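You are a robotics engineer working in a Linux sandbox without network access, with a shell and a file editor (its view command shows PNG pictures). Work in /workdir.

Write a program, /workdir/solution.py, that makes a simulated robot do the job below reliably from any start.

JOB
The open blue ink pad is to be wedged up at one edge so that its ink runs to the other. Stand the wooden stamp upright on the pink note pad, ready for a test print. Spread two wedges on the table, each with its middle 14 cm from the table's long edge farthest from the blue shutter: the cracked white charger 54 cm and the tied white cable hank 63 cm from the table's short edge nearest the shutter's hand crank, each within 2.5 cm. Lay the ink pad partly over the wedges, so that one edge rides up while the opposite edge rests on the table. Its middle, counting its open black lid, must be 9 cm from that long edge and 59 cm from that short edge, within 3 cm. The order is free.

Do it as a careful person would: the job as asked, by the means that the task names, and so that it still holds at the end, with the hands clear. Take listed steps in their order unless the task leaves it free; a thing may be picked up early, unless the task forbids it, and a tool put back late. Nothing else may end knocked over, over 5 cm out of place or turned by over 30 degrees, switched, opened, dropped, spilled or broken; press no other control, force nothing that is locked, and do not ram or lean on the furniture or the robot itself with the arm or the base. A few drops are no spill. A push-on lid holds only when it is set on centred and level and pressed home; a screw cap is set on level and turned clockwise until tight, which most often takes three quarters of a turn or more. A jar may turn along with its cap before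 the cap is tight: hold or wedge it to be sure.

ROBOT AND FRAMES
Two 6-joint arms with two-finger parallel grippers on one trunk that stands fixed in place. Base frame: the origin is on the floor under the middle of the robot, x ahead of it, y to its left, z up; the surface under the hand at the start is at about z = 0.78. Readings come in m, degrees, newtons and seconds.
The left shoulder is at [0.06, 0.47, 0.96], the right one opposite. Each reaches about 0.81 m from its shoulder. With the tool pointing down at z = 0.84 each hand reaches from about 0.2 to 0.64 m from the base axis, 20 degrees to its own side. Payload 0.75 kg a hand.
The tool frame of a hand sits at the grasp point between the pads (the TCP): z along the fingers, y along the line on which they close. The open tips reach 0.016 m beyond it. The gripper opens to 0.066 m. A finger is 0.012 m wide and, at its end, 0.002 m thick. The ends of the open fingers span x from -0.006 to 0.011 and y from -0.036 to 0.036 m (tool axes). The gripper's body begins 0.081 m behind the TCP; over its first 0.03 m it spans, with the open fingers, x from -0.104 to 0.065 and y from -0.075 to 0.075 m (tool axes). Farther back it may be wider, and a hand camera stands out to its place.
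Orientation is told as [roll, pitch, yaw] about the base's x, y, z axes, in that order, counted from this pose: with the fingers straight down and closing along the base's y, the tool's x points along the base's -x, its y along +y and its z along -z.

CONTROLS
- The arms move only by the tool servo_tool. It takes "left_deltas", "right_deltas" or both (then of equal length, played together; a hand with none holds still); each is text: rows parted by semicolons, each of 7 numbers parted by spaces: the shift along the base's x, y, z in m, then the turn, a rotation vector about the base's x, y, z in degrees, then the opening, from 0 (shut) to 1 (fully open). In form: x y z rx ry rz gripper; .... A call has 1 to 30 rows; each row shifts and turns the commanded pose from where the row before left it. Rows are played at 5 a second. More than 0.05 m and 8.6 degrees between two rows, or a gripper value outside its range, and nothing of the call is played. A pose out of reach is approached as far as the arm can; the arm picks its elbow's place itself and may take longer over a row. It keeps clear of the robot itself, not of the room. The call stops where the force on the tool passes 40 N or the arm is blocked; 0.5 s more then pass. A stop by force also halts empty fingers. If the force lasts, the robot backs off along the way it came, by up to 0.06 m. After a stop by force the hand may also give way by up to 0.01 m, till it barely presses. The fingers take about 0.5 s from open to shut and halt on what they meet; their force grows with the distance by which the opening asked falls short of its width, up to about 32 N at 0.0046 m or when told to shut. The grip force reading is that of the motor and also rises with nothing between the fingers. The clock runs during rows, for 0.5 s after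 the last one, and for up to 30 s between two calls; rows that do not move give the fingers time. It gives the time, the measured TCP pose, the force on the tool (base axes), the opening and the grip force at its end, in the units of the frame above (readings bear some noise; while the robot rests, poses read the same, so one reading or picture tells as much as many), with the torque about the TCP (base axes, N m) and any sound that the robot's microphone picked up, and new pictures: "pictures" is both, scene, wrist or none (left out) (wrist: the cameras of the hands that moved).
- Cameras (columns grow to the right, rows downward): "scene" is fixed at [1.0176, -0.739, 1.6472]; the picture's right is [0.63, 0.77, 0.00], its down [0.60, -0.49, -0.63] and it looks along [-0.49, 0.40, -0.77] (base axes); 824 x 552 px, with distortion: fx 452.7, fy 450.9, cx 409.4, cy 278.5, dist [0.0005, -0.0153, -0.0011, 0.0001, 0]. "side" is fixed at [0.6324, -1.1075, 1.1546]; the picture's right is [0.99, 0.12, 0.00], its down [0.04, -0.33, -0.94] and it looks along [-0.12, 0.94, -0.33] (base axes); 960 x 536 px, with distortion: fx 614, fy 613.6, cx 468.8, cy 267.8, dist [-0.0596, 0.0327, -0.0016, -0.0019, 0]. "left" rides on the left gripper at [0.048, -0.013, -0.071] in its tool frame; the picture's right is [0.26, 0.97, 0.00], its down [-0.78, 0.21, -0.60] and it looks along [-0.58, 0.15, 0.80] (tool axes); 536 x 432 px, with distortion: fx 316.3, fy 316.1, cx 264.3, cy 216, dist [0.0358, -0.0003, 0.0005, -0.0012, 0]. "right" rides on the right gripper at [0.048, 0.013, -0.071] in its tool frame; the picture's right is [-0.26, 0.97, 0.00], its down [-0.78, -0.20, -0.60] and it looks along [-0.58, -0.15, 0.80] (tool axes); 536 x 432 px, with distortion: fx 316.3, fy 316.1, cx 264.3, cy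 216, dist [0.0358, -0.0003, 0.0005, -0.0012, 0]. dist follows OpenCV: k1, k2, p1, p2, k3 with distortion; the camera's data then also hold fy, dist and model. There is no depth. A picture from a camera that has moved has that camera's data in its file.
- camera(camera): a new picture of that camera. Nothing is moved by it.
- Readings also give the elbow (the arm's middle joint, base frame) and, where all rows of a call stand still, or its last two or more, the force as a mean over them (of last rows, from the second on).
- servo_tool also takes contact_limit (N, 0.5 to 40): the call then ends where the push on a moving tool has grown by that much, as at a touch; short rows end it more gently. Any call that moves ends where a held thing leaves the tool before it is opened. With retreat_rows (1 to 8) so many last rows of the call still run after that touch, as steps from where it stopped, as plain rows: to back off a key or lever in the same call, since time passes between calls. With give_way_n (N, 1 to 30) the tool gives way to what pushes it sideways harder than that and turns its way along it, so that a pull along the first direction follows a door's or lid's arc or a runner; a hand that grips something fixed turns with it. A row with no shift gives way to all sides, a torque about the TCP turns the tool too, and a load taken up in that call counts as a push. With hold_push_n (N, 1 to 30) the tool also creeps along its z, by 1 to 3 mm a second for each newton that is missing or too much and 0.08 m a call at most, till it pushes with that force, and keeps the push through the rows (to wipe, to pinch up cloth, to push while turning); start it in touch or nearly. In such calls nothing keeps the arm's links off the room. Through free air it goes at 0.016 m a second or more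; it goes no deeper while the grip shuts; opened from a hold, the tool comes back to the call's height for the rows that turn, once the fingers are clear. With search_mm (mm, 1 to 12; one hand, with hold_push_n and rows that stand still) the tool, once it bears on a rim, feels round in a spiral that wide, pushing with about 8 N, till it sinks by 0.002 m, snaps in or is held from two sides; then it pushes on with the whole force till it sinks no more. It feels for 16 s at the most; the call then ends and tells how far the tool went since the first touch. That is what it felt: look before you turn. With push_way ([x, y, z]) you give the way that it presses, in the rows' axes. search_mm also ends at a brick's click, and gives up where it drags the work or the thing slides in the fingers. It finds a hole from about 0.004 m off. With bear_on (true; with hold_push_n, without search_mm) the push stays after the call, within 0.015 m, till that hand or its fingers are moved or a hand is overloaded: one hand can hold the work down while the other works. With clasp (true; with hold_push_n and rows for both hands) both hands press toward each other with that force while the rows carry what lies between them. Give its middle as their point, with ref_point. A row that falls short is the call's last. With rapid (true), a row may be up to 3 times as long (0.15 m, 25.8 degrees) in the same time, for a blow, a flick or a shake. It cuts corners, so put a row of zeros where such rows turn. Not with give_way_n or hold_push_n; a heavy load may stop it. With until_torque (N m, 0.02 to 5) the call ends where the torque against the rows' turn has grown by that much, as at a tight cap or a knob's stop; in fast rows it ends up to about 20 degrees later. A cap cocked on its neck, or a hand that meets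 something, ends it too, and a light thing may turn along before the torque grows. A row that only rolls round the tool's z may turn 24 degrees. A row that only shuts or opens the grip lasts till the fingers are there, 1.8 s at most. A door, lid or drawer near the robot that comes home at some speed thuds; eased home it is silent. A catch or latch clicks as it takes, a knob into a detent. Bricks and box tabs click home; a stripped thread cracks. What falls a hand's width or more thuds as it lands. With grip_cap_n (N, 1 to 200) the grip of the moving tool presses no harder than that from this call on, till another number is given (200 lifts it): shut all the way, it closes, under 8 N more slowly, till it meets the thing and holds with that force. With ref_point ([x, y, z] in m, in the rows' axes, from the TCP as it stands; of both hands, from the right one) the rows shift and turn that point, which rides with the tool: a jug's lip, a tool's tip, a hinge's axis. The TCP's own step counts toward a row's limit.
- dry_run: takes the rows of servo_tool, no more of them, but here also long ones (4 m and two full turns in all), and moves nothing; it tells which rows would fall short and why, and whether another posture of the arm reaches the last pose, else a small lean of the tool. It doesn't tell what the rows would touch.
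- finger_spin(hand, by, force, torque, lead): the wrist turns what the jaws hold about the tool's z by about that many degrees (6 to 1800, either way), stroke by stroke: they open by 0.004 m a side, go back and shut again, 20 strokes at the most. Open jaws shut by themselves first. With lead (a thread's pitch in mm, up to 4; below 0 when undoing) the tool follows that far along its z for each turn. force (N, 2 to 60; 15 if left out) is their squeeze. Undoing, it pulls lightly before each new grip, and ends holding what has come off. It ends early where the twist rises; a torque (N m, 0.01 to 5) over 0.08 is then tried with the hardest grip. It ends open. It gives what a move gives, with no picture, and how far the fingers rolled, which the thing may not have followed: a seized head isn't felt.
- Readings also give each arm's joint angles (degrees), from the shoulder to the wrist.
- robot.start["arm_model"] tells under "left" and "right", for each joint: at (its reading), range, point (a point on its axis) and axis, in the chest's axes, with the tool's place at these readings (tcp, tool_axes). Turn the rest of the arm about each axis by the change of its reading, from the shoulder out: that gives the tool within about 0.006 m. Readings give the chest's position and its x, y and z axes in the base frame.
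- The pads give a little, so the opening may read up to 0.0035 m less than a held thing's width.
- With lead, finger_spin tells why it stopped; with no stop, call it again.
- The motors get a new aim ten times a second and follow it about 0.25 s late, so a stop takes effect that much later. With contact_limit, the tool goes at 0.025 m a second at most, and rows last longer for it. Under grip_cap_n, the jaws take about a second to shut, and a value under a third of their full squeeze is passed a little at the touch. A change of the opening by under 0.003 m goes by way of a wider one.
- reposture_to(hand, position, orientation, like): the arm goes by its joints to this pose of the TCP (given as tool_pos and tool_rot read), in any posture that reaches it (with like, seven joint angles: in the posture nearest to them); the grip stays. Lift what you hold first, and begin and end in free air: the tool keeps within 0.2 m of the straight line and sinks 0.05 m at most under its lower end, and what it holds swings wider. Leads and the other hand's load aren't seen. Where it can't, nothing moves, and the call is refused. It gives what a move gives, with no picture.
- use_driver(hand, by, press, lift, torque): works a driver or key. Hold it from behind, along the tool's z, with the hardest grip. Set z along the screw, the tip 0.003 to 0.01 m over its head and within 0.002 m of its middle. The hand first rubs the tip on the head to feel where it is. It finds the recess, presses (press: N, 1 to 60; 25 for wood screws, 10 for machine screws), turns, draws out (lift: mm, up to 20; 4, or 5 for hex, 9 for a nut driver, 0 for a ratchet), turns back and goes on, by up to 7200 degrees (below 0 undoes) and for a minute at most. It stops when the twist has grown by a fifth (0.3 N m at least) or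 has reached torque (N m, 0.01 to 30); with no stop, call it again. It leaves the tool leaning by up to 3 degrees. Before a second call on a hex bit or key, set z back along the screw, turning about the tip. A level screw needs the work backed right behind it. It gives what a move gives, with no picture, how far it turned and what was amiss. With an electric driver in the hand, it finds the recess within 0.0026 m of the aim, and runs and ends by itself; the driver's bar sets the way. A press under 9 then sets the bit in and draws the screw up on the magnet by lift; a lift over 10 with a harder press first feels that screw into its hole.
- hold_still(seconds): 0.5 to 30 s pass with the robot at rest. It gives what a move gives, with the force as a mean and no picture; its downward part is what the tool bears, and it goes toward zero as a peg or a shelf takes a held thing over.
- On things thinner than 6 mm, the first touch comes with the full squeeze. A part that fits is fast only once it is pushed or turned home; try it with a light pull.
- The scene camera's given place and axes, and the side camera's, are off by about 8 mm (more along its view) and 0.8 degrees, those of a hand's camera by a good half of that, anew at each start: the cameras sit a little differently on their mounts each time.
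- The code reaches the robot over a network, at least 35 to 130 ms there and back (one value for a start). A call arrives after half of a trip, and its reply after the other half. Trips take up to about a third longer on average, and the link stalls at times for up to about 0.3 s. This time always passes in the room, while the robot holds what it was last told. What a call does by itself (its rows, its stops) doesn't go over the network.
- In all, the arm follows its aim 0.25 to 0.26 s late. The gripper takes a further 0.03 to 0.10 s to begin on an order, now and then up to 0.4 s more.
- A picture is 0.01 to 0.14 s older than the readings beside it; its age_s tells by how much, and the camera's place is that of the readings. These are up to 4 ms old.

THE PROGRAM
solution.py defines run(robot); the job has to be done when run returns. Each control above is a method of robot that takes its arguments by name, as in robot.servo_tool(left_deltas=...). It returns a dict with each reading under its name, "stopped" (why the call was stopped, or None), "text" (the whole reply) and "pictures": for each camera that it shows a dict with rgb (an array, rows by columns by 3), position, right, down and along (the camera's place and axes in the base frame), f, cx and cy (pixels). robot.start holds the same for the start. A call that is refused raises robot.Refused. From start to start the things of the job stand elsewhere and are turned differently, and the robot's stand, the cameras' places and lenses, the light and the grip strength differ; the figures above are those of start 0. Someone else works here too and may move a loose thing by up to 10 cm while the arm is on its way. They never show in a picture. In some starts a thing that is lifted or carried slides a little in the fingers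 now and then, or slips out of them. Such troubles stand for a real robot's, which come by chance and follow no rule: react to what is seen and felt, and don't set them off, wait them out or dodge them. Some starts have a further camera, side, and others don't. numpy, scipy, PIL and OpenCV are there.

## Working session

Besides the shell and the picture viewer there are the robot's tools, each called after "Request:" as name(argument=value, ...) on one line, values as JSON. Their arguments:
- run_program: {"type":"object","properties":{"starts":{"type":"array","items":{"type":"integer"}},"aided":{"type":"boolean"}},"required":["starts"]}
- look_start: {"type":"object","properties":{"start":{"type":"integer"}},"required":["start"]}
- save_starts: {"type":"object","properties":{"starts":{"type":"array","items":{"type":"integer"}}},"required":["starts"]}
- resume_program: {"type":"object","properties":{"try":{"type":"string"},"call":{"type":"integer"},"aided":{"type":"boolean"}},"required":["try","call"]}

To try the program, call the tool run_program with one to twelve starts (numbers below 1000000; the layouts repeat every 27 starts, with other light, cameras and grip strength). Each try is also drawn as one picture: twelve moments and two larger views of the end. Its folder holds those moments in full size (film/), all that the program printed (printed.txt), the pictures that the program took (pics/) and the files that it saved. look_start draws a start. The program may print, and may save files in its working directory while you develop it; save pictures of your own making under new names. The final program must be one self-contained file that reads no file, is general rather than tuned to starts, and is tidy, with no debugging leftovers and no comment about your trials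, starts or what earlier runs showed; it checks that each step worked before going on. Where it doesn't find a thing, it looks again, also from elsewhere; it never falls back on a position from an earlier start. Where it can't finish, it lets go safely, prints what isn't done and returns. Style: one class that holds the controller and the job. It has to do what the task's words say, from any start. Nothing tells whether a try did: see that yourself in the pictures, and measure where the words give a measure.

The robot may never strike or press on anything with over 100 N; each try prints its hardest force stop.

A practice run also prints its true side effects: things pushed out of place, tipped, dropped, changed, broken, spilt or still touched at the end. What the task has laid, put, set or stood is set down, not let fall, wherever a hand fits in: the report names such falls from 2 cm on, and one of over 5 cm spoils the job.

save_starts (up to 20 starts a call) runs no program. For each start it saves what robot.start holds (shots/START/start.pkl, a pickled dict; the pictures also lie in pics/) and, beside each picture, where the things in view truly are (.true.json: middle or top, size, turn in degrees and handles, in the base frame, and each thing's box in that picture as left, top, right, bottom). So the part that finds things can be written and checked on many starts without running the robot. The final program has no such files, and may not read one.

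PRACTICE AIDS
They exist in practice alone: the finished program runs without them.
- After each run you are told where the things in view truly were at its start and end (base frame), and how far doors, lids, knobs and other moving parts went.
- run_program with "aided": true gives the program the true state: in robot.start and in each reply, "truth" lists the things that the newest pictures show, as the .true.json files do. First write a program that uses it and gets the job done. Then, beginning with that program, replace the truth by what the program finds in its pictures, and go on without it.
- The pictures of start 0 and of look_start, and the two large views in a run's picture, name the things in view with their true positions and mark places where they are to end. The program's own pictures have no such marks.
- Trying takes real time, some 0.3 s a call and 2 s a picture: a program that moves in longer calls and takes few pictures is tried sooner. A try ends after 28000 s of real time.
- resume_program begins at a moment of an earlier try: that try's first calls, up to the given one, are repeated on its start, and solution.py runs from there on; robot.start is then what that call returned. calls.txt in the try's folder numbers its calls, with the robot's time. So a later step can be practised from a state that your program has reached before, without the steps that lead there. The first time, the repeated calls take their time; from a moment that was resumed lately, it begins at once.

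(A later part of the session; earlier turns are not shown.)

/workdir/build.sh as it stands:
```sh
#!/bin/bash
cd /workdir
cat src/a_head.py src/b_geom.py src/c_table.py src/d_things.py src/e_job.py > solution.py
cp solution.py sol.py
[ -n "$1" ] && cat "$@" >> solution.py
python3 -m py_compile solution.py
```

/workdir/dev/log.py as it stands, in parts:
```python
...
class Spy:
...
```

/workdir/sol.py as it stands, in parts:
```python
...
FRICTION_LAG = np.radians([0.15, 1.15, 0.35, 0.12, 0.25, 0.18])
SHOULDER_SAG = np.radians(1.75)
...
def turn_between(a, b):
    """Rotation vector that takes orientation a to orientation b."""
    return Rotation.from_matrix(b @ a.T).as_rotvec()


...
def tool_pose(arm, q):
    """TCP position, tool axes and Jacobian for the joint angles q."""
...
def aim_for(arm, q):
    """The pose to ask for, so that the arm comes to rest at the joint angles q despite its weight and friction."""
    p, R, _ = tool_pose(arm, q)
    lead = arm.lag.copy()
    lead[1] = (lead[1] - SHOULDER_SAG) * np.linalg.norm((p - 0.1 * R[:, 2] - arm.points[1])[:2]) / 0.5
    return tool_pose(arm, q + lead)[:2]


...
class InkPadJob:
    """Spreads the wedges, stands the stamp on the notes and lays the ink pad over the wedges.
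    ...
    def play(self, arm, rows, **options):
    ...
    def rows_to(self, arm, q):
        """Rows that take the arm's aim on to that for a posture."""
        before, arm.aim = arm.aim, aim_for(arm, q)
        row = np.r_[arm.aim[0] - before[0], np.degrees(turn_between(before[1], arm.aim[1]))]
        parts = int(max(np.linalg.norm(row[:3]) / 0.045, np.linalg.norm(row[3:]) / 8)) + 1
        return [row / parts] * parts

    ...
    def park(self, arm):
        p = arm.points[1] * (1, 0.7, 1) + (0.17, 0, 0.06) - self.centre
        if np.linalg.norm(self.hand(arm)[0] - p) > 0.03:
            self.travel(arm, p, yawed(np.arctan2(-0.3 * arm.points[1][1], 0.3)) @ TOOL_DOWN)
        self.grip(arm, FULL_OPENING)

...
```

Request:
run_program(starts=[30,32,36,40,42,49,50,51], aided=true)

```text
start 30: the program ran to its end; ended at 281 s after 103 calls; force stops 0; side effects: none; picture: runs/032_start30/film.png
truly, at the start (base frame, m): rubber stamp middle [0.355, -0.043, 0.819], turned -77.0 degrees; sticky notes middle [0.277, -0.016, 0.785], turned 84.0 degrees; cracked wall charger middle [0.582, 0.033, 0.793], turned -82.0 degrees; packing table top [0.58, 0.1, 0.78], turned -90.0 degrees; tied cable hank middle [0.529, 0.218, 0.788], turned -90.0 degrees; ink pad middle [0.4, 0.425, 0.849], turned 0.0 degrees; flap of the unsealed speaker box middle [0.4, 0.36, 0.812], turned to 0.0 degrees (shut 0.0, open 70.0); seal label middle [0.607, -0.182, 0.899], turned 94.0 degrees; seal end of the sealed speaker box marked f middle [0.611, -0.182, 0.903], turned to 90.0 degrees (shut 0.0, open 90.0); flap of the sealed speaker box marked f middle [0.608, -0.181, 0.874], turned to -0.0 degrees (shut 0.0, open 70.0); curled stray label middle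 [0.538, 0.128, 0.78], turned 115.0 degrees; seal label middle [0.607, -0.179, 0.837], turned 97.0 degrees; unsealed speaker box middle [0.4, 0.425, 0.811], turned 0.0 degrees; flap of the sealed speaker box marked d middle [0.609, -0.18, 0.812], turned to 0.0 degrees (shut 0.0, open 70.0); seal end of the loosely sealed speaker box middle [0.607, -0.271, 0.907], turned to 22.0 degrees (shut 0.0, open 90.0); seal label middle [0.605, -0.271, 0.899], turned 95.0 degrees
truly, at the end (base frame, m): rubber stamp middle [0.278, -0.015, 0.829], turned -90.0 degrees; sticky notes middle [0.277, -0.016, 0.785], turned 84.0 degrees; cracked wall charger middle [0.345, 0.175, 0.793], turned 5.0 degrees; packing table top [0.58, 0.1, 0.78], turned -90.0 degrees; tied cable hank middle [0.332, 0.08, 0.788], turned -85.0 degrees; ink pad middle [0.285, 0.123, 0.803], turned 8.0 degrees; flap of the unsealed speaker box middle [0.4, 0.36, 0.812], turned to 0.0 degrees (shut 0.0, open 70.0); unsealed speaker box middle [0.4, 0.425, 0.811], turned 0.0 degrees; seal end of the loosely sealed speaker box middle [0.607, -0.271, 0.907], turned to 22.0 degrees (shut 0.0, open 90.0); seal label middle [0.605, -0.271, 0.899], turned 95.0 degrees; flap of the loosely sealed speaker box middle [0.607, -0.272, 0.874], turned to -0.0 degrees (shut 0.0, open 70.0); seal label middle [0.607, -0.269, 0.837], turned 96.0 degrees; seal label middle [0.607, -0.182, 0.899], turned 94.0 degrees; seal end of the sealed speaker box marked f middle [0.611, -0.182, 0.903], turned to 90.0 degrees (shut 0.0, open 90.0); curled stray label middle [0.538, 0.128, 0.78], turned 115.0 degrees; curled stray label end middle [0.544, 0.131, 0.784], turned to -64.0 degrees (shut 0.0, open 90.0)
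truly, parts that move: flap of the unsealed speaker box turns from 0 (shut) to 70 (open) degrees: 0 at the start, 0 to 0 on the way, 0 at the end; seal end of the sealed speaker box marked f turns from 0 (shut) to 90 (open) degrees: 90 at the start, 90 to 90 on the way, 90 at the end; flap of the sealed speaker box marked f turns from 0 (shut) to 70 (open) degrees: -0 at the start, -0 to -0 on the way, -0 at the end; flap of the sealed speaker box marked d turns from 0 (shut) to 70 (open) degrees: 0 at the start, 0 to 0 on the way, 0 at the end; seal end of the loosely sealed speaker box turns from 0 (shut) to 90 (open) degrees: 22 at the start, 22 to 22 on the way, 22 at the end; flap of the loosely sealed speaker box turns from 0 (shut) to 70 (open) degrees: -0 at the start, -0 to -0 on the way, -0 at the end; flap of the sealed speaker box marked e turns from 0 (shut) to 70 (open) degrees: 0 at the start, 0 to 0 on the way, 0 at the end; second strip of backing paper turns from 0 (shut) to 100 (open) degrees: -4 at the start, -4 to -4 on the way, -4 at the end
The job is done.
cpu 77 s, robot 274 s, calls 102
SCORE charger 5,5 z13 t0 y-85 | hank -8,0 z8 t0 y5 | stamp 1,1 z49 t0 y-90 | pad -5,3 z23 t15 y8

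start 32: the program ran to its end; ended at 377 s after 119 calls; force stops 0; side effects: none; picture: runs/032_start32/film.png
truly, at the start (base frame, m): rubber stamp middle [0.504, -0.237, 0.819], turned -100.0 degrees; sticky notes middle [0.454, -0.097, 0.785], turned -172.0 degrees; cracked wall charger middle [0.571, -0.026, 0.793], turned -60.0 degrees; packing table top [0.68, 0.05, 0.78], turned -90.0 degrees; tied cable hank middle [0.568, -0.09, 0.788], turned -90.0 degrees; ink pad middle [0.5, 0.34, 0.849], turned 0.0 degrees; flap of the unsealed speaker box middle [0.5, 0.275, 0.812], turned to 0.0 degrees (shut 0.0, open 70.0); unsealed speaker box middle [0.5, 0.34, 0.811], turned 0.0 degrees; curled stray label middle [0.638, 0.079, 0.78], turned 115.0 degrees; curled stray label end middle [0.644, 0.081, 0.784], turned to -64.0 degrees (shut 0.0, open 90.0); label sheet middle [0.706, 0.125, 0.78], turned -83.0 degrees; seal label middle [0.707, -0.232, 0.899], turned 94.0 degrees; seal end of the sealed speaker box marked f middle [0.711, -0.232, 0.903], turned to 90.0 degrees (shut 0.0, open 90.0); flap of the sealed speaker box marked f middle [0.708, -0.231, 0.874], turned to -0.0 degrees (shut 0.0, open 70.0); end of the label in the first column of the first  middle [0.742, 0.192, 0.781], turned to -0.0 degrees (shut 0.0, open 90.0); second strip of backing paper middle [0.738, 0.129, 0.78], turned to -4.0 degrees (shut 0.0, open 100.0)
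truly, at the end (base frame, m): rubber stamp middle [0.454, -0.098, 0.829], turned -82.0 degrees; sticky notes middle [0.454, -0.097, 0.785], turned -172.0 degrees; cracked wall charger middle [0.448, 0.127, 0.793], turned -17.0 degrees; packing table top [0.68, 0.05, 0.78], turned -90.0 degrees; tied cable hank middle [0.432, 0.032, 0.788], turned -86.0 degrees; ink pad middle [0.386, 0.075, 0.803], turned 9.0 degrees; unsealed speaker box middle [0.5, 0.34, 0.811], turned 0.0 degrees; flap of the unsealed speaker box middle [0.5, 0.275, 0.812], turned to 0.0 degrees (shut 0.0, open 70.0)
truly, parts that move: flap of the unsealed speaker box turns from 0 (shut) to 70 (open) degrees: 0 at the start, 0 to 0 on the way, 0 at the end; curled stray label end turns from 0 (shut) to 90 (open) degrees: -64 at the start, -64 to -64 on the way, -64 at the end; seal end of the sealed speaker box marked f turns from 0 (shut) to 90 (open) degrees: 90 at the start, 90 to 90 on the way, 90 at the end; flap of the sealed speaker box marked f turns from 0 (shut) to 70 (open) degrees: -0 at the start, -0 to -0 on the way, -0 at the end; end of the label in the first column of the first  turns from 0 (shut) to 90 (open) degrees: -0 at the start, -0 to -0 on the way, -0 at the end; second strip of backing paper turns from 0 (shut) to 100 (open) degrees: -4 at the start, -4 to -4 on the way, -4 at the end; seal end of the loosely sealed speaker box turns from 0 (shut) to 90 (open) degrees: 22 at the start, 22 to 22 on the way, 22 at the end; flap of the sealed speaker box marked d turns from 0 (shut) to 70 (open) degrees: 0 at the start, 0 to 0 on the way, 0 at the end
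Looking again, because the charger has moved.
The job is done.
cpu 103 s, robot 368 s, calls 118
SCORE charger 8,7 z13 t0 y-107 | hank -8,2 z8 t0 y4 | stamp 0,-1 z49 t0 y-82 | pad -4,5 z23 t16 y9

start 36: the program ran to its end; ended at 296 s after 103 calls; force stops 0; side effects: none; picture: runs/032_start36/film.png
truly, at the start (base frame, m): rubber stamp middle [0.491, -0.326, 0.819], turned 130.0 degrees; sticky notes middle [0.37, -0.252, 0.785], turned 21.0 degrees; cracked wall charger middle [0.526, -0.106, 0.793], turned -98.0 degrees; packing table top [0.68, 0.05, 0.78], turned -90.0 degrees; tied cable hank middle [0.584, 0.004, 0.788], turned -90.0 degrees; ink pad middle [0.449, 0.25, 0.849], turned 0.0 degrees; flap of the unsealed speaker box middle [0.449, 0.185, 0.812], turned to 0.0 degrees (shut 0.0, open 70.0); unsealed speaker box middle [0.449, 0.25, 0.811], turned 0.0 degrees; curled stray label middle [0.638, 0.079, 0.78], turned 115.0 degrees; curled stray label end middle [0.644, 0.081, 0.784], turned to -64.0 degrees (shut 0.0, open 90.0); label sheet middle [0.706, 0.125, 0.78], turned -83.0 degrees
truly, at the end (base frame, m): rubber stamp middle [0.371, -0.255, 0.829], turned 110.0 degrees; sticky notes middle [0.37, -0.252, 0.785], turned 21.0 degrees; cracked wall charger middle [0.449, 0.126, 0.793], turned -6.0 degrees; packing table top [0.68, 0.05, 0.78], turned -90.0 degrees; tied cable hank middle [0.433, 0.026, 0.788], turned -85.0 degrees; ink pad middle [0.386, 0.073, 0.802], turned 9.0 degrees; unsealed speaker box middle [0.449, 0.25, 0.811], turned 0.0 degrees; pocket speaker middle [0.449, 0.256, 0.805], turned 0.0 degrees; flap of the unsealed speaker box middle [0.449, 0.185, 0.812], turned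 to 0.0 degrees (shut 0.0, open 70.0)
truly, parts that move: flap of the unsealed speaker box turns from 0 (shut) to 70 (open) degrees: 0 at the start, 0 to 0 on the way, 0 at the end; curled stray label end turns from 0 (shut) to 90 (open) degrees: -64 at the start, -64 to -64 on the way, -64 at the end; seal end of the sealed speaker box marked f turns from 0 (shut) to 90 (open) degrees: 90 at the start, 90 to 90 on the way, 90 at the end; flap of the sealed speaker box marked f turns from 0 (shut) to 70 (open) degrees: -0 at the start, -0 to -0 on the way, -0 at the end; flap of the sealed speaker box marked d turns from 0 (shut) to 70 (open) degrees: 0 at the start, 0 to 0 on the way, 0 at the end; second strip of backing paper turns from 0 (shut) to 100 (open) degrees: -4 at the start, -4 to -4 on the way, -4 at the end; flap of the loosely sealed speaker box turns from 0 (shut) to 70 (open) degrees: -0 at the start, -0 to -0 on the way, -0 at the end; flap of the sealed speaker box marked e turns from 0 (shut) to 70 (open) degrees: 0 at the start, 0 to 0 on the way, 0 at the end
The job is done.
cpu 87 s, robot 287 s, calls 102
SCORE charger 9,6 z13 t0 y-96 | hank -7,-4 z8 t0 y5 | stamp 1,-3 z49 t0 y110 | pad -4,3 z22 t15 y9

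start 40: the program ran to its end; ended at 261 s after 101 calls; force stops 0; side effects: none; picture: runs/032_start40/film.png
truly, at the start (base frame, m): rubber stamp middle [0.599, -0.317, 0.819], turned 96.0 degrees; sticky notes middle [0.373, -0.25, 0.785], turned 151.0 degrees; cracked wall charger middle [0.508, -0.09, 0.793], turned 113.0 degrees; packing table top [0.63, 0.0, 0.78], turned -90.0 degrees; tied cable hank middle [0.61, -0.037, 0.788], turned -90.0 degrees; ink pad middle [0.45, 0.243, 0.849], turned 0.0 degrees; flap of the unsealed speaker box middle [0.45, 0.178, 0.812], turned to 0.0 degrees (shut 0.0, open 70.0); seal label middle [0.657, -0.282, 0.899], turned 94.0 degrees; seal end of the sealed speaker box marked f middle [0.661, -0.282, 0.903], turned to 90.0 degrees (shut 0.0, open 90.0); flap of the sealed speaker box marked f middle [0.658, -0.281, 0.874], turned to -0.0 degrees (shut 0.0, open 70.0); seal end of the loosely sealed speaker box middle [0.657, -0.371, 0.907], turned to 22.0 degrees (shut 0.0, open 90.0); seal label middle [0.655, -0.371, 0.899], turned 95.0 degrees; seal label middle [0.657, -0.279, 0.837], turned 97.0 degrees; flap of the loosely sealed speaker box middle [0.657, -0.372, 0.874], turned to -0.0 degrees (shut 0.0, open 70.0); unsealed speaker box middle [0.45, 0.243, 0.811], turned 0.0 degrees; flap of the sealed speaker box marked d middle [0.659, -0.28, 0.812], turned to 0.0 degrees (shut 0.0, open 70.0)
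truly, at the end (base frame, m): rubber stamp middle [0.374, -0.248, 0.829], turned 150.0 degrees; sticky notes middle [0.373, -0.25, 0.785], turned 151.0 degrees; cracked wall charger middle [0.396, 0.069, 0.793], turned -175.0 degrees; packing table top [0.63, 0.0, 0.78], turned -90.0 degrees; tied cable hank middle [0.383, -0.019, 0.788], turned -86.0 degrees; ink pad middle [0.34, 0.022, 0.804], turned 11.0 degrees; unsealed speaker box middle [0.45, 0.243, 0.811], turned 0.0 degrees; flap of the unsealed speaker box middle [0.45, 0.178, 0.812], turned to -0.0 degrees (shut 0.0, open 70.0)
truly, parts that move: flap of the unsealed speaker box turns from 0 (shut) to 70 (open) degrees: 0 at the start, 0 to 0 on the way, -0 at the end; seal end of the sealed speaker box marked f turns from 0 (shut) to 90 (open) degrees: 90 at the start, 90 to 90 on the way, 90 at the end; flap of the sealed speaker box marked f turns from 0 (shut) to 70 (open) degrees: -0 at the start, -0 to -0 on the way, -0 at the end; seal end of the loosely sealed speaker box turns from 0 (shut) to 90 (open) degrees: 22 at the start, 22 to 22 on the way, 22 at the end; flap of the loosely sealed speaker box turns from 0 (shut) to 70 (open) degrees: -0 at the start, -0 to -0 on the way, -0 at the end; flap of the sealed speaker box marked d turns from 0 (shut) to 70 (open) degrees: 0 at the start, 0 to 0 on the way, 0 at the end; curled stray label end turns from 0 (shut) to 90 (open) degrees: -64 at the start, -64 to -64 on the way, -64 at the end; second strip of backing paper turns from 0 (shut) to 100 (open) degrees: -4 at the start, -4 to -4 on the way, -4 at the end
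The job is done.
cpu 79 s, robot 254 s, calls 100
SCORE charger 6,-1 z13 t0 y-265 | hank -7,1 z8 t0 y4 | stamp 1,2 z49 t0 y150 | pad 0,2 z24 t16 y11

start 42: the program ran to its end; ended at 303 s after 106 calls; force stops 0; side effects: none; picture: runs/032_start42/film.png
truly, at the start (base frame, m): rubber stamp middle [0.513, -0.161, 0.819], turned -67.0 degrees; sticky notes middle [0.354, -0.339, 0.785], turned 18.0 degrees; cracked wall charger middle [0.6, -0.272, 0.793], turned -33.0 degrees; packing table top [0.68, 0.05, 0.78], turned -90.0 degrees; tied cable hank middle [0.541, -0.069, 0.788], turned -90.0 degrees; ink pad middle [0.423, 0.25, 0.849], turned 0.0 degrees; flap of the unsealed speaker box middle [0.423, 0.185, 0.812], turned to 0.0 degrees (shut 0.0, open 70.0); unsealed speaker box middle [0.423, 0.25, 0.811], turned 0.0 degrees; curled stray label middle [0.638, 0.078, 0.78], turned 115.0 degrees; curled stray label end middle [0.644, 0.081, 0.784], turned to -64.0 degrees (shut 0.0, open 90.0); seal label middle [0.707, -0.232, 0.899], turned 94.0 degrees; seal end of the sealed speaker box marked f middle [0.711, -0.232, 0.903], turned to 90.0 degrees (shut 0.0, open 90.0); seal end of the loosely sealed speaker box middle [0.707, -0.321, 0.907], turned to 22.0 degrees (shut 0.0, open 90.0); seal label middle [0.705, -0.321, 0.899], turned 95.0 degrees; flap of the sealed speaker box marked f middle [0.708, -0.231, 0.874], turned to -0.0 degrees (shut 0.0, open 70.0); flap of the loosely sealed speaker box middle [0.707, -0.322, 0.874], turned to -0.0 degrees (shut 0.0, open 70.0)
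truly, at the end (base frame, m): rubber stamp middle [0.356, -0.339, 0.829], turned -71.0 degrees; sticky notes middle [0.354, -0.339, 0.785], turned 18.0 degrees; cracked wall charger middle [0.449, 0.122, 0.793], turned -7.0 degrees; packing table top [0.68, 0.05, 0.78], turned -90.0 degrees; tied cable hank middle [0.43, 0.029, 0.788], turned -72.0 degrees; ink pad middle [0.386, 0.073, 0.802], turned 7.0 degrees; unsealed speaker box middle [0.423, 0.25, 0.811], turned 0.0 degrees; flap of the unsealed speaker box middle [0.423, 0.185, 0.812], turned to 0.0 degrees (shut 0.0, open 70.0)
truly, parts that move: flap of the unsealed speaker box turns from 0 (shut) to 70 (open) degrees: 0 at the start, 0 to 0 on the way, 0 at the end; curled stray label end turns from 0 (shut) to 90 (open) degrees: -64 at the start, -64 to -64 on the way, -64 at the end; seal end of the sealed speaker box marked f turns from 0 (shut) to 90 (open) degrees: 90 at the start, 90 to 90 on the way, 90 at the end; seal end of the loosely sealed speaker box turns from 0 (shut) to 90 (open) degrees: 22 at the start, 22 to 22 on the way, 22 at the end; flap of the sealed speaker box marked f turns from 0 (shut) to 70 (open) degrees: -0 at the start, -0 to -0 on the way, -0 at the end; flap of the loosely sealed speaker box turns from 0 (shut) to 70 (open) degrees: -0 at the start, -0 to -0 on the way, -0 at the end; flap of the sealed speaker box marked e turns from 0 (shut) to 70 (open) degrees: 0 at the start, 0 to 0 on the way, 0 at the end; flap of the sealed speaker box marked d turns from 0 (shut) to 70 (open) degrees: 0 at the start, 0 to 0 on the way, 0 at the end
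The job is done.
cpu 83 s, robot 295 s, calls 105
SCORE charger 9,2 z13 t0 y-97 | hank -10,-1 z8 t0 y18 | stamp 2,0 z49 t0 y-71 | pad -4,3 z22 t16 y7

start 49: the program ran to its end; ended at 345 s after 124 calls; force stops 0; side effects: none; picture: runs/032_start49/film.png
truly, at the start (base frame, m): rubber stamp middle [0.476, -0.224, 0.819], turned 54.0 degrees; sticky notes middle [0.351, -0.259, 0.785], turned -90.0 degrees; cracked wall charger middle [0.477, -0.097, 0.793], turned 9.0 degrees; packing table top [0.58, 0.05, 0.78], turned -90.0 degrees; tied cable hank middle [0.463, -0.026, 0.788], turned -90.0 degrees; ink pad middle [0.319, 0.25, 0.849], turned 0.0 degrees; flap of the unsealed speaker box middle [0.319, 0.185, 0.812], turned to 0.0 degrees (shut 0.0, open 70.0); unsealed speaker box middle [0.319, 0.25, 0.811], turned 0.0 degrees; seal label middle [0.607, -0.232, 0.899], turned 94.0 degrees; seal end of the sealed speaker box marked f middle [0.611, -0.232, 0.903], turned to 90.0 degrees (shut 0.0, open 90.0); flap of the sealed speaker box marked f middle [0.608, -0.231, 0.874], turned to -0.0 degrees (shut 0.0, open 70.0); seal label middle [0.607, -0.229, 0.837], turned 97.0 degrees; seal end of the loosely sealed speaker box middle [0.607, -0.321, 0.907], turned to 22.0 degrees (shut 0.0, open 90.0); seal label middle [0.605, -0.321, 0.899], turned 95.0 degrees; flap of the sealed speaker box marked d middle [0.609, -0.23, 0.812], turned to 0.0 degrees (shut 0.0, open 70.0); flap of the loosely sealed speaker box middle [0.607, -0.322, 0.874], turned to -0.0 degrees (shut 0.0, open 70.0)
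truly, at the end (base frame, m): rubber stamp middle [0.351, -0.258, 0.829], turned 90.0 degrees; sticky notes middle [0.351, -0.259, 0.785], turned -90.0 degrees; cracked wall charger middle [0.346, 0.127, 0.793], turned 5.0 degrees; packing table top [0.58, 0.05, 0.78], turned -90.0 degrees; tied cable hank middle [0.331, 0.031, 0.788], turned -84.0 degrees; ink pad middle [0.286, 0.072, 0.802], turned 7.0 degrees; unsealed speaker box middle [0.319, 0.25, 0.811], turned 0.0 degrees; flap of the unsealed speaker box middle [0.319, 0.185, 0.812], turned to 0.0 degrees (shut 0.0, open 70.0); seal end of the loosely sealed speaker box middle [0.607, -0.321, 0.907], turned to 22.0 degrees (shut 0.0, open 90.0); seal label middle [0.605, -0.321, 0.899], turned 95.0 degrees; flap of the loosely sealed speaker box middle [0.607, -0.322, 0.874], turned to -0.0 degrees (shut 0.0, open 70.0); seal label middle [0.607, -0.232, 0.899], turned 94.0 degrees; seal end of the sealed speaker box marked f middle [0.611, -0.232, 0.903], turned to 90.0 degrees (shut 0.0, open 90.0); flap of the sealed speaker box marked f middle [0.608, -0.231, 0.874], turned to -0.0 degrees (shut 0.0, open 70.0); seal label middle [0.607, -0.318, 0.837], turned 96.0 degrees; seal label middle [0.607, -0.229, 0.837], turned 97.0 degrees
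truly, parts that move: flap of the unsealed speaker box turns from 0 (shut) to 70 (open) degrees: 0 at the start, 0 to 0 on the way, 0 at the end; seal end of the sealed speaker box marked f turns from 0 (shut) to 90 (open) degrees: 90 at the start, 90 to 90 on the way, 90 at the end; flap of the sealed speaker box marked f turns from 0 (shut) to 70 (open) degrees: -0 at the start, -0 to -0 on the way, -0 at the end; seal end of the loosely sealed speaker box turns from 0 (shut) to 90 (open) degrees: 22 at the start, 22 to 22 on the way, 22 at the end; flap of the sealed speaker box marked d turns from 0 (shut) to 70 (open) degrees: 0 at the start, 0 to 0 on the way, 0 at the end; flap of the loosely sealed speaker box turns from 0 (shut) to 70 (open) degrees: -0 at the start, -0 to -0 on the way, -0 at the end; second strip of backing paper turns from 0 (shut) to 100 (open) degrees: -4 at the start, -4 to -4 on the way, -4 at the end; end of the label in the tenth column of the first  turns from 0 (shut) to 90 (open) degrees: -0 at the start, -0 to -0 on the way, -0 at the end
Looking again, because the fingers missed the hank.
The job is done.
cpu 96 s, robot 338 s, calls 123
SCORE charger 6,7 z13 t0 y-85 | hank -9,1 z8 t0 y6 | stamp 0,1 z49 t0 y90 | pad -4,2 z22 t16 y7

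start 50: the program ran to its end; ended at 343 s after 123 calls; force stops 1, the hardest at 40 N; side effects: none; picture: runs/032_start50/film.png
truly, at the start (base frame, m): rubber stamp middle [0.488, -0.289, 0.819], turned -31.0 degrees; sticky notes middle [0.342, -0.34, 0.785], turned -76.0 degrees; cracked wall charger middle [0.506, 0.004, 0.793], turned 10.0 degrees; packing table top [0.58, 0.05, 0.78], turned -90.0 degrees; tied cable hank middle [0.593, 0.021, 0.788], turned -90.0 degrees; ink pad middle [0.4, 0.307, 0.849], turned 0.0 degrees; flap of the unsealed speaker box middle [0.4, 0.242, 0.812], turned to 0.0 degrees (shut 0.0, open 70.0); curled stray label middle [0.538, 0.078, 0.78], turned 115.0 degrees; curled stray label end middle [0.544, 0.081, 0.784], turned to -64.0 degrees (shut 0.0, open 90.0); unsealed speaker box middle [0.4, 0.307, 0.811], turned 0.0 degrees; label sheet middle [0.606, 0.125, 0.78], turned -83.0 degrees; second strip of backing paper middle [0.638, 0.129, 0.78], turned to -4.0 degrees (shut 0.0, open 100.0); end of the label in the fourth column of the first middle [0.647, 0.151, 0.781], turned to -0.0 degrees (shut 0.0, open 90.0); end of the label in the fifth column of the first  middle [0.649, 0.138, 0.781], turned to -0.0 degrees (shut 0.0, open 90.0); end of the label in the third column of the first  middle [0.645, 0.165, 0.781], turned to -0.0 degrees (shut 0.0, open 90.0); end of the label in the sixth column of the first  middle [0.651, 0.125, 0.781], turned to -0.0 degrees (shut 0.0, open 90.0)
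truly, at the end (base frame, m): rubber stamp middle [0.344, -0.341, 0.829], turned 12.0 degrees; sticky notes middle [0.342, -0.34, 0.785], turned -76.0 degrees; cracked wall charger middle [0.339, 0.122, 0.793], turned -85.0 degrees; packing table top [0.58, 0.05, 0.78], turned -90.0 degrees; tied cable hank middle [0.331, 0.027, 0.788], turned -84.0 degrees; ink pad middle [0.286, 0.073, 0.803], turned 8.0 degrees; unsealed speaker box middle [0.4, 0.307, 0.811], turned 0.0 degrees; flap of the unsealed speaker box middle [0.4, 0.242, 0.812], turned to 0.0 degrees (shut 0.0, open 70.0); seal end of the loosely sealed speaker box middle [0.607, -0.321, 0.907], turned to 22.0 degrees (shut 0.0, open 90.0); seal label middle [0.605, -0.321, 0.899], turned 95.0 degrees; flap of the loosely sealed speaker box middle [0.607, -0.322, 0.874], turned to -0.0 degrees (shut 0.0, open 70.0); seal label middle [0.607, -0.232, 0.899], turned 94.0 degrees; seal end of the sealed speaker box marked f middle [0.611, -0.232, 0.903], turned to 90.0 degrees (shut 0.0, open 90.0); flap of the sealed speaker box marked f middle [0.608, -0.231, 0.874], turned to -0.0 degrees (shut 0.0, open 70.0); seal label middle [0.607, -0.319, 0.837], turned 96.0 degrees; seal label middle [0.607, -0.229, 0.837], turned 97.0 degrees
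truly, parts that move: flap of the unsealed speaker box turns from 0 (shut) to 70 (open) degrees: 0 at the start, 0 to 0 on the way, 0 at the end; curled stray label end turns from 0 (shut) to 90 (open) degrees: -64 at the start, -64 to -64 on the way, -64 at the end; second strip of backing paper turns from 0 (shut) to 100 (open) degrees: -4 at the start, -4 to -4 on the way, -4 at the end; end of the label in the fourth column of the first turns from 0 (shut) to 90 (open) degrees: -0 at the start, -0 to -0 on the way, -0 at the end; end of the label in the fifth column of the first  turns from 0 (shut) to 90 (open) degrees: -0 at the start, -0 to -0 on the way, -0 at the end; end of the label in the third column of the first  turns from 0 (shut) to 90 (open) degrees: -0 at the start, -0 to -0 on the way, -0 at the end; end of the label in the sixth column of the first  turns from 0 (shut) to 90 (open) degrees: -0 at the start, -0 to -0 on the way, -0 at the end; seal end of the sealed speaker box marked f turns from 0 (shut) to 90 (open) degrees: 90 at the start, 90 to 90 on the way, 90 at the end
  [61] STOP stopped in row 7 (left hand): the force on the tool passed its limit at 40 N (the readings are from after the stop); the commanded pose is
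Looking again, because the left arm stopped: stopped in row 7 (left hand): the force on the tool passed its limit at 40 N (the readings are from after
The job is done.
cpu 92 s, robot 338 s, calls 122
SCORE charger -1,2 z13 t0 y-175 | hank -9,-3 z8 t0 y6 | stamp 2,-1 z49 t0 y12 | pad -4,3 z23 t16 y8

start 51: the program ran to its end; ended at 317 s after 108 calls; force stops 1, the hardest at 40 N; side effects: none; picture: runs/032_start51/film.png
truly, at the start (base frame, m): rubber stamp middle [0.525, -0.27, 0.819], turned 83.0 degrees; sticky notes middle [0.373, -0.274, 0.785], turned -17.0 degrees; cracked wall charger middle [0.502, -0.151, 0.793], turned 133.0 degrees; packing table top [0.63, 0.05, 0.78], turned -90.0 degrees; tied cable hank middle [0.629, -0.098, 0.788], turned -90.0 degrees; ink pad middle [0.532, 0.25, 0.849], turned 0.0 degrees; seal label middle [0.657, -0.232, 0.899], turned 94.0 degrees; seal end of the sealed speaker box marked f middle [0.661, -0.232, 0.903], turned to 90.0 degrees (shut 0.0, open 90.0); flap of the sealed speaker box marked f middle [0.658, -0.231, 0.874], turned to -0.0 degrees (shut 0.0, open 70.0); seal end of the loosely sealed speaker box middle [0.657, -0.321, 0.907], turned to 22.0 degrees (shut 0.0, open 90.0); seal label middle [0.655, -0.321, 0.899], turned 95.0 degrees; flap of the loosely sealed speaker box middle [0.657, -0.322, 0.874], turned to -0.0 degrees (shut 0.0, open 70.0); seal label middle [0.657, -0.229, 0.837], turned 97.0 degrees; flap of the unsealed speaker box middle [0.532, 0.185, 0.812], turned to 0.0 degrees (shut 0.0, open 70.0); flap of the sealed speaker box marked d middle [0.659, -0.23, 0.812], turned to 0.0 degrees (shut 0.0, open 70.0); seal label middle [0.657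, -0.319, 0.837], turned 96.0 degrees
truly, at the end (base frame, m): rubber stamp middle [0.375, -0.274, 0.829], turned 74.0 degrees; sticky notes middle [0.373, -0.274, 0.785], turned -17.0 degrees; cracked wall charger middle [0.402, 0.125, 0.793], turned 178.0 degrees; packing table top [0.63, 0.05, 0.78], turned -90.0 degrees; tied cable hank middle [0.384, 0.032, 0.788], turned -84.0 degrees; ink pad middle [0.342, 0.076, 0.803], turned -173.0 degrees; unsealed speaker box middle [0.532, 0.25, 0.811], turned 0.0 degrees; seal end of the loosely sealed speaker box middle [0.657, -0.321, 0.907], turned to 22.0 degrees (shut 0.0, open 90.0); seal label middle [0.655, -0.321, 0.899], turned 95.0 degrees; flap of the loosely sealed speaker box middle [0.657, -0.322, 0.874], turned to -0.0 degrees (shut 0.0, open 70.0)
truly, parts that move: seal end of the sealed speaker box marked f turns from 0 (shut) to 90 (open) degrees: 90 at the start, 90 to 90 on the way, 90 at the end; flap of the sealed speaker box marked f turns from 0 (shut) to 70 (open) degrees: -0 at the start, -0 to -0 on the way, -0 at the end; seal end of the loosely sealed speaker box turns from 0 (shut) to 90 (open) degrees: 22 at the start, 22 to 22 on the way, 22 at the end; flap of the loosely sealed speaker box turns from 0 (shut) to 70 (open) degrees: -0 at the start, -0 to -0 on the way, -0 at the end; flap of the unsealed speaker box turns from 0 (shut) to 70 (open) degrees: 0 at the start, 0 to 0 on the way, 0 at the end; flap of the sealed speaker box marked d turns from 0 (shut) to 70 (open) degrees: 0 at the start, 0 to 0 on the way, 0 at the end; curled stray label end turns from 0 (shut) to 90 (open) degrees: -64 at the start, -64 to -64 on the way, -64 at the end; second strip of backing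 paper turns from 0 (shut) to 100 (open) degrees: -4 at the start, -4 to -4 on the way, -4 at the end
  [23] STOP stopped in row 3 (right hand): the force on the tool passed its limit at 40 N (the readings are from after the stop); the commanded pose i
Looking again, because the right arm stopped: stopped in row 3 (right hand): the force on the tool passed its limit at 40 N (the readings are from aft
The job is done.
cpu 82 s, robot 309 s, calls 107
SCORE charger 12,5 z13 t0 y88 | hank -6,2 z8 t0 y6 | stamp 2,0 z49 t0 y74 | pad 2,6 z23 t17 y-173
```

```bash
cd /workdir && grep -B7 -A4 STOP runs/032_start50/log.txt | cut -c1-420; echo; grep -B6 -A4 STOP runs/032_start51/log.txt | cut -c1-420; echo; grep -B6 -A8 missed runs/032_start49/log.txt | cut -c1-220; echo; grep -B4 -A8 "has moved" runs/032_start32/log.txt | cut -c1-200
```

```text
[46 110s]   spot hand stamp 0.93/0.93 -236 -392 49 r0 p0 y11 | err -0 -1 -0 y-1 tilt0 loc 1.00
[48 114s] survey pad -181 258 69 r0 p0 y0 | err -1 1 -0 y0 tilt0; hank 13 -29 8 r0 p0 y1 | err -0 -0 -0 y1 tilt0 undone ['hank', 'pad']
[52 132s]   spot hand hank 0.69/0.69 12 -30 8 r0 p0 y1 | err -1 -1 -0 y1 tilt0 loc 1.00
[52 132s] pick hank left skew -29 lean 33 roll 0 [ 43.  66.  36. -15.  48.  23.]
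[54 138s]   spot hand hank 0.58/0.60 13 -28 8 r0 p0 y1 | err -0 1 -0 y1 tilt0 loc 1.00
[58 154s]   descend empty x2 from [-18.  10.  30.] err [ 0.  0. -2.] [0.1 0.1 0.2] F [-8.8, 8.0, 3.7]
[60 158s]   held 0.0177
  [61] STOP stopped in row 7 (left hand): the force on the tool passed its limit at 40 N (the readings are from after the stop); the commanded pose is now the measured one
[61 160s]     MOVE FAILED left from [ 43.  65.  33. -14.  51.  24.] via [[43.0, 65.0, 33.0, -14.0, 51.0, 24.0], [71.0, 40.0, 84.0, -42.0, 57.0, 102.0], [71.0, 40.0, 84.0, -43.0, 56.0, 102.0]] at [43.5, 63.8, 0.0, 34.5, -14.7, 51.3, 24.4] off [260.  -3.   5.] [  2.   2. -31.] F [0.7, -2.9, 4.0] time_s: 160.0 left_tool_pos: [0.5904, 0.0204, 0.8285] left_tool_rot: [1.9, -33.2, -25.8] left_ft_force: [0.7, -2.9, 4.0] left
Looking again, because the left arm stopped: stopped in row 7 (left hand): the force on the tool passed its limit at 40 N (the readings are from after the stop); the commanded pose is now the measured one.
[62 163s]   let go from 0.0177 F [-9.2, 9.5, 4.3]
[67 177s]   spot hand hank 0.76/0.76 14 -28 8 r0 p0 y-25 | err 0 -1 -0 y2 tilt0 loc 1.00

[9 30s]   spot hand charger 0.92/0.92 -129 -202 13 r0 p0 y43 | err -1 -1 -0 y0 tilt0 loc 1.00
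[9 30s] pick charger right skew 0 lean 27 roll -7 [ 38.  33.  97. -15.  23.   4.]
[11 37s]   spot hand charger 0.85/0.87 -130 -204 13 r0 p0 y45 | err -2 -3 -0 y2 tilt0 loc 1.00
[13 42s]   descend empty x1 from [-15.  -9.  30.] err [2. 0. 0.] [-0.1 -0.2  0. ] F [-11.3, -8.0, 5.3]
[15 45s]   held 0.0467
[18 56s] put charger -234 71 13 r0 p0 y96 
  [23] STOP stopped in row 3 (right hand): the force on the tool passed its limit at 40 N (the readings are from after the stop); the commanded pose is now the measured one
[23 65s]     MOVE FAILED right from [ 58.  63.  38.  11.  54. -47.] via [[58.0, 63.0, 39.0, 11.0, 53.0, -47.0]] at [57.6, 62.4, 0.0, 38.1, 11.3, 53.5, -46.9] off [2. 1. 7.] [ 0.  0. -0.] F [-7.1, -12.2, 0.8] time_s: 65.4 left_tool_pos: [0.2299, 0.3294, 1.0138] left_tool_rot: [0.4, 0.5, -25.0] left_ft_force: [-0.4, -0.2, -0.5] left_wrist_torque: [0.03, -0.04, 0.03] left_opening: 0.0659 left_finger_force: 0.0 left_join
Looking again, because the right arm stopped: stopped in row 3 (right hand): the force on the tool passed its limit at 40 N (the readings are from after the stop); the commanded pose is now the measured one.
[24 68s]   let go from 0.0466 F [2.5, 5.5, 6.4]
[31 92s]   spot hand charger 0.89/0.89 -230 74 13 r0 p0 y88 | err -2 -1 -0 y0 tilt0 loc 1.00

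[24 69s]   spot hand charger 0.88/0.91 -235 74 13 r0 p0 y-84 | err -1 -3 -0 y1 tilt0 loc 1.00
[27 80s] survey pad -264 198 69 r0 p0 y1 | err -3 -2 -0 y1 tilt0; stamp -106 -276 39 r0 p0 y-124 | err -2 -2 -0 y-178 tilt0; hank -118 -77 8 r0 p0 y179 | err -1 -1 -0 y179 tilt0 undone ['hank', 'stamp', 'pad']
[32 100s]   spot hand hank 0.81/0.81 -116 -77 8 r0 p0 y-179 | err 1 -1 -0 y-179 tilt0 loc 1.00
[32 100s] pick hank right skew 0 lean 20 roll 0 [ 54.  55.  54. -21.  61.  65.]
[34 106s]   spot hand hank 0.67/0.68 -116 -78 8 r0 p0 y-179 | err 1 -2 -0 y-179 tilt0 loc 1.00
[37 113s]   descend empty x1 from [-12.   1.  35.] err [-0.  0.  1.] [-0.2 -0.  -0.1] F [-11.1, -15.7, 3.4]
Looking again, because the fingers missed the hank.
[38 115s]   let go from 0.0001 F [-15.0, -20.2, 2.0]
[44 132s]   spot scene hank 0.72/0.72 -145 14 8 r0 p0 y25 | err 0 -2 -0 y-0 tilt0 
[47 150s]   spot hand hank 0.40/0.65 -143 14 8 r0 p0 y-152 | err 2 -2 -0 y-177 tilt0 loc 1.00
[49 154s]   spot hand hank 0.77/0.77 -145 16 8 r0 p0 y-155 | err -0 -0 -0 y180 tilt0 loc 1.00
[49 154s] survey pad -264 198 69 r0 p0 y1 | err -3 -2 -0 y1 tilt0; stamp -106 -276 39 r0 p0 y-124 | err -2 -2 -0 y-178 tilt0; hank -145 16 8 r0 p0 y-155 | err -0 -0 -0 y180 tilt0 undone ['hank', 'stamp', 'pad']
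[55 178s]   spot hand hank 0.78/0.78 -145 14 8 r0 p0 y-155 | err 0 -2 -0 y-180 tilt0 loc 1.00
[55 178s] pick hank left skew 0 lean 0 roll 0 [46. 49. 64.  3. 66. 74.]
[57 185s]   spot hand hank 0.73/0.75 -144 15 8 r0 p0 y-155 | err 1 -1 -0 y180 tilt0 loc 1.00

[31 80s]   spot hand charger 0.85/0.88 -111 -77 13 r0 p0 y-149 | err -2 -1 -0 y1 tilt0 loc 1.00
[31 80s] pick charger left skew 0 lean 40 roll 0 [ 39.  63.  42.  21.  40. -31.]
[33 86s]   spot hand charger 0.63/0.74 -33 -67 13 r0 p0 y-66 | err 8 -6 -0 y89 tilt0 loc 1.00
[35 91s]   spot hand charger 0.89/0.89 -43 -61 13 r0 p0 y-154 | err -2 -0 -0 y1 tilt0 loc 1.00
Looking again, because the charger has moved.
[38 102s] survey pad -181 291 69 r0 p0 y0 | err -1 1 -0 y0 tilt0; charger -43 -61 13 r0 p0 y-154 | err -2 -0 -0 y1 tilt0; hank -113 -140 8 r0 p0 y-180 | err -1 0 -0 y-180 tilt0 undone ['charger', 'han
[43 128s]   spot hand charger 0.85/0.86 -43 -62 13 r0 p0 y-156 | err -2 -1 -0 y-1 tilt0 loc 1.00
[43 128s] pick charger right skew 0 lean 40 roll 0 [ 41.  67.  34. -14.  40.  27.]
[45 135s]   spot hand charger 0.74/0.76 -42 -61 13 r0 p0 y-156 | err -1 0 -0 y-1 tilt0 loc 1.00
[48 151s]   descend empty x2 from [-20. -10.  26.] err [-0.  1. -3.] [-0.1  0.5  0.1] F [4.7, 5.8, 4.2]
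[50 155s]   held 0.0450
[53 168s] put charger -231 71 13 r0 p0 y-107 
[56 174s]   descend charger x1 from [ 0.  1. 18.] err [ 2. -0.  3.] [ 0.4 -0.3  0. ] F [-10.6, -11.8, 5.8]
```

```bash
cd /workdir && cat > dev/fric.py <<'E'


def run(robot):
    spy = Spy(robot)
    job = InkPadJob(spy)
    out = []
    for arm in job.arms:
        s = 1 if arm.name == 'left' else -1
        q = np.radians([20, 35, 60, 0, 60, 0]) * (s * np.sign(arm.q[0]) * s, 1, 1, 1, 1, 1)
        def go(q):
            arm.aim, rows, now = aim_for(arm, arm.q), [], arm.q
            for ahead in np.linspace(now, q, 25)[1:]:
                arm.lag = np.clip(arm.lag + 15 * (ahead - now), -FRICTION_LAG, FRICTION_LAG)
                now, rows = ahead, rows + job.rows_to(arm, ahead)
            job.play(arm, rows + [np.zeros(6)])
        go(q + np.radians([0, 10, 0, 0, 0, 0]))
        go(q + np.radians([0, 0, -18, 0, 0, 0]))
        aim = arm.q + arm.lag * 1.0
        aim[1] += -SHOULDER_SAG * 1.1
        for j, d, n in ((1, 0.3, 5), (2, 0.2, 10), (2, -0.2, 10), (1, 0.5, 5), (1, -0.5, 8), (1, 0.5, 4)):
            line = []
            for k in range(n):
                a = tool_pose(arm, aim)[:2]
                aim = aim.copy(); aim[j] += np.radians(d)
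                b = tool_pose(arm, aim)[:2]
                try:
                    r = job.play(arm, [np.r_[b[0] - a[0], np.degrees(turn_between(a[1], b[1]))]])
                except RuntimeError as e:
                    line.append('STOP'); break
                F, T = np.array(r[arm.name + '_ft_force']), np.array(r[arm.name + '_wrist_torque'])
                tau = -tool_pose(arm, arm.q)[2].T @ np.r_[F, T]
                line.append('%.1f/%.1f F%.0f t%.1f/%.1f/%.1f' % (*np.degrees(arm.q[1:3]), np.linalg.norm(F), tau[1], tau[2], tau[4]))
            out.append(f'{arm.name} j{j} {d}: ' + ' | '.join(line))
        go(q)
        job.park(arm)
    open('log.txt', 'w').write('\n'.join(out) + '\n')
E
./build.sh dev/log.py dev/fric.py
```

```text
(no output)
```

Request:
run_program(starts=[50], aided=true)

```text
start 50: the program ran to its end; ended at 123 s after 94 calls; force stops 0; side effects: spk tipped; spk speaker tipped; spk was pushed out of place; picture: runs/033_start50/film.png
truly, at the start (base frame, m): rubber stamp middle [0.488, -0.289, 0.819], turned -31.0 degrees; sticky notes middle [0.342, -0.34, 0.785], turned -76.0 degrees; cracked wall charger middle [0.506, 0.004, 0.793], turned 10.0 degrees; packing table top [0.58, 0.05, 0.78], turned -90.0 degrees; tied cable hank middle [0.593, 0.021, 0.788], turned -90.0 degrees; ink pad middle [0.4, 0.307, 0.849], turned 0.0 degrees; flap of the unsealed speaker box middle [0.4, 0.242, 0.812], turned to 0.0 degrees (shut 0.0, open 70.0); curled stray label middle [0.538, 0.078, 0.78], turned 115.0 degrees; curled stray label end middle [0.544, 0.081, 0.784], turned to -64.0 degrees (shut 0.0, open 90.0); unsealed speaker box middle [0.4, 0.307, 0.811], turned 0.0 degrees; label sheet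 middle [0.606, 0.125, 0.78], turned -83.0 degrees; second strip of backing paper middle [0.638, 0.129, 0.78], turned to -4.0 degrees (shut 0.0, open 100.0); end of the label in the fourth column of the first middle [0.647, 0.151, 0.781], turned to -0.0 degrees (shut 0.0, open 90.0); end of the label in the fifth column of the first  middle [0.649, 0.138, 0.781], turned to -0.0 degrees (shut 0.0, open 90.0); end of the label in the third column of the first  middle [0.645, 0.165, 0.781], turned to -0.0 degrees (shut 0.0, open 90.0); end of the label in the sixth column of the first  middle [0.651, 0.125, 0.781], turned to -0.0 degrees (shut 0.0, open 90.0)
truly, at the end (base frame, m): rubber stamp middle [0.488, -0.289, 0.819], turned -31.0 degrees; sticky notes middle [0.342, -0.34, 0.785], turned -76.0 degrees; cracked wall charger middle [0.506, 0.004, 0.793], turned 10.0 degrees; packing table top [0.58, 0.05, 0.78], turned -90.0 degrees; tied cable hank middle [0.593, 0.021, 0.788], turned -90.0 degrees; ink pad middle [0.4, 0.307, 0.849], turned 0.0 degrees; unsealed speaker box middle [0.4, 0.307, 0.811], turned 0.0 degrees; flap of the unsealed speaker box middle [0.4, 0.242, 0.812], turned to 0.0 degrees (shut 0.0, open 70.0); seal label middle [0.607, -0.319, 0.837], turned 96.0 degrees; seal end of the sealed speaker box marked e middle [0.612, -0.319, 0.842], turned to 90.0 degrees (shut 0.0, open 90.0); flap of the sealed speaker box marked e middle [0.608, -0.317, 0.812], turned to -0.0 degrees (shut 0.0, open 70.0); seal label middle [0.61, -0.23, 0.837], turned 98.0 degrees; seal end of the sealed speaker box marked d middle [0.614, -0.229, 0.841], turned to 90.0 degrees (shut 0.0, open 90.0); seal label middle [0.641, -0.221, 0.898], turned 99.0 degrees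; flap of the loosely sealed speaker box middle [0.623, -0.399, 0.821], turned to 0.0 degrees (shut 0.0, open 70.0); seal label middle [0.621, -0.423, 0.822], turned -78.0 degrees
truly, parts that move: flap of the unsealed speaker box turns from 0 (shut) to 70 (open) degrees: 0 at the start, 0 to 0 on the way, 0 at the end; curled stray label end turns from 0 (shut) to 90 (open) degrees: -64 at the start, -64 to -64 on the way, -64 at the end; second strip of backing paper turns from 0 (shut) to 100 (open) degrees: -4 at the start, -4 to -4 on the way, -4 at the end; end of the label in the fourth column of the first turns from 0 (shut) to 90 (open) degrees: -0 at the start, -0 to -0 on the way, -0 at the end; end of the label in the fifth column of the first  turns from 0 (shut) to 90 (open) degrees: -0 at the start, -0 to -0 on the way, -0 at the end; end of the label in the third column of the first  turns from 0 (shut) to 90 (open) degrees: -0 at the start, -0 to -0 on the way, -0 at the end; end of the label in the sixth column of the first  turns from 0 (shut) to 90 (open) degrees: -0 at the start, -0 to -0 on the way, -0 at the end; end of the label in the first column of the first  turns from 0 (shut) to 90 (open) degrees: -0 at the start, -0 to -0 on the way, -0 at the end
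```

```bash
cd /workdir && cat runs/033_start50/log.txt
```

```text
left j1 0.3: 35.2/40.9 F37 t2.5/7.3/6.3 | 35.1/41.5 F36 t2.9/7.3/6.2 | 35.1/41.5 F26 t1.4/4.9/4.5 | 35.1/41.6 F3 t-1.1/-0.2/0.5 | 35.1/41.7 F11 t-3.0/-3.4/-2.0
left j2 0.2: 35.0/41.6 F2 t0.0/0.1/-0.0 | 35.1/41.4 F5 t-1.0/-1.3/-0.8 | 35.1/41.6 F21 t3.8/5.5/3.8 | 35.1/42.1 F8 t-1.5/-1.9/-1.2 | 35.0/42.4 F22 t3.7/5.6/4.0 | 35.0/42.4 F5 t0.6/1.4/1.3 | 35.1/42.4 F23 t3.3/5.6/4.1 | 34.9/43.3 F20 t2.9/5.0/3.7 | 34.9/43.1 F10 t1.3/2.6/2.2 | 35.1/42.9 F20 t-3.0/-4.9/-3.5
left j2 -0.2: 35.0/42.7 F6 t1.4/1.8/1.1 | 35.1/42.6 F5 t-1.1/-1.3/-0.8 | 35.2/41.8 F28 t-4.3/-7.0/-5.2 | 35.1/42.0 F12 t2.2/3.2/2.2 | 35.0/42.1 F3 t-0.5/-0.6/-0.3 | 35.2/41.5 F27 t-4.4/-6.7/-4.8 | 35.1/41.6 F17 t-2.6/-4.2/-3.2 | 35.1/41.5 F13 t1.5/2.8/2.0 | 35.0/41.8 F22 t3.2/5.3/3.9 | 35.0/41.8 F3 t-1.6/-1.3/-0.5
left j1 0.5: 34.9/42.0 F7 t-0.9/-1.6/-1.1 | 35.0/41.8 F16 t-1.1/-3.3/-2.8 | 35.4/41.6 F16 t-0.4/-2.8/-2.6 | 36.1/41.5 F19 t-1.1/-3.7/-3.4 | 37.0/40.9 F33 t-3.7/-7.4/-5.9
left j1 -0.5: 37.2/40.2 F32 t-4.2/-7.3/-5.7 | 37.1/40.1 F20 t2.9/4.8/3.5 | 37.1/40.7 F33 t3.2/7.0/5.7 | 36.9/41.2 F37 t2.3/7.3/6.4 | 36.8/41.2 F10 t-5.9/-4.2/-1.4 | 35.8/41.4 F33 t1.8/6.3/5.6 | 35.4/41.3 F31 t1.7/5.9/5.3 | 34.6/41.9 F37 t2.7/7.6/6.6
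left j1 0.5: 34.5/43.1 F36 t2.2/7.0/6.0 | 34.5/42.9 F4 t-2.5/-1.5/-0.2 | 34.5/42.9 F2 t-1.1/-0.8/-0.3 | 34.5/43.1 F9 t2.1/2.7/1.7
right j1 0.3: 35.3/41.9 F30 t1.1/5.5/5.0 | 35.3/42.0 F24 t0.1/4.0/4.2 | 35.2/42.1 F32 t1.7/6.1/5.5 | 35.1/42.1 F20 t-4.5/-5.6/-3.6 | 35.3/41.5 F13 t2.1/3.1/2.1
right j2 0.2: 35.3/42.5 F27 t3.4/6.3/4.8 | 35.1/42.8 F18 t-4.2/-5.2/-3.2 | 35.2/42.7 F13 t-3.4/-3.9/-2.5 | 35.1/42.7 F4 t-0.8/0.2/0.6 | 35.1/42.8 F19 t2.7/4.6/3.3 | 35.2/42.7 F17 t-2.8/-4.3/-3.0 | 35.2/42.8 F22 t4.0/5.7/3.9 | 35.1/43.4 F22 t2.9/5.2/3.9 | 35.1/44.0 F24 t3.5/5.9/4.2 | 35.2/43.9 F2 t-0.9/-0.2/0.3
right j2 -0.2: 35.2/43.7 F3 t-0.3/0.1/0.1 | 35.2/43.7 F15 t-3.2/-4.2/-2.7 | 35.1/43.5 F23 t-4.7/-6.3/-4.1 | 35.1/43.4 F7 t-1.8/-2.3/-1.6 | 35.1/43.0 F23 t-4.3/-6.1/-4.1 | 35.1/42.7 F2 t-0.3/-0.0/-0.1 | 35.2/42.7 F11 t0.1/1.7/1.6 | 35.1/42.7 F22 t-4.5/-6.1/-4.0 | 35.1/42.7 F11 t0.9/2.2/1.7 | 35.0/42.5 F22 t-4.6/-6.2/-4.0
right j1 0.5: 35.0/41.9 F28 t-4.1/-6.9/-5.1 | 35.0/41.8 F4 t2.5/1.2/0.0 | 35.6/41.7 F21 t-1.3/-3.9/-3.4 | 35.8/41.8 F10 t4.2/3.6/1.6 | 36.6/41.9 F32 t-3.7/-7.2/-5.7
right j1 -0.5: 36.7/41.8 F9 t-0.1/-1.6/-1.7 | 36.8/41.6 F19 t2.5/4.5/3.4 | 36.7/41.7 F8 t-0.7/0.9/1.4 | 36.7/42.5 F39 t2.6/7.7/6.6 | 36.6/41.8 F7 t-3.7/-1.7/-0.1 | 35.6/42.6 F38 t2.5/7.6/6.5 | 35.4/42.5 F32 t0.9/5.6/5.3 | 34.8/42.6 F24 t-0.3/3.7/3.8
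right j1 0.5: 34.9/42.1 F14 t-4.9/-4.7/-2.4 | 34.8/42.1 F25 t3.2/5.8/4.4 | 34.8/42.1 F8 t-1.6/-2.1/-1.2 | 34.7/42.2 F3 t1.3/0.5/-0.2
```

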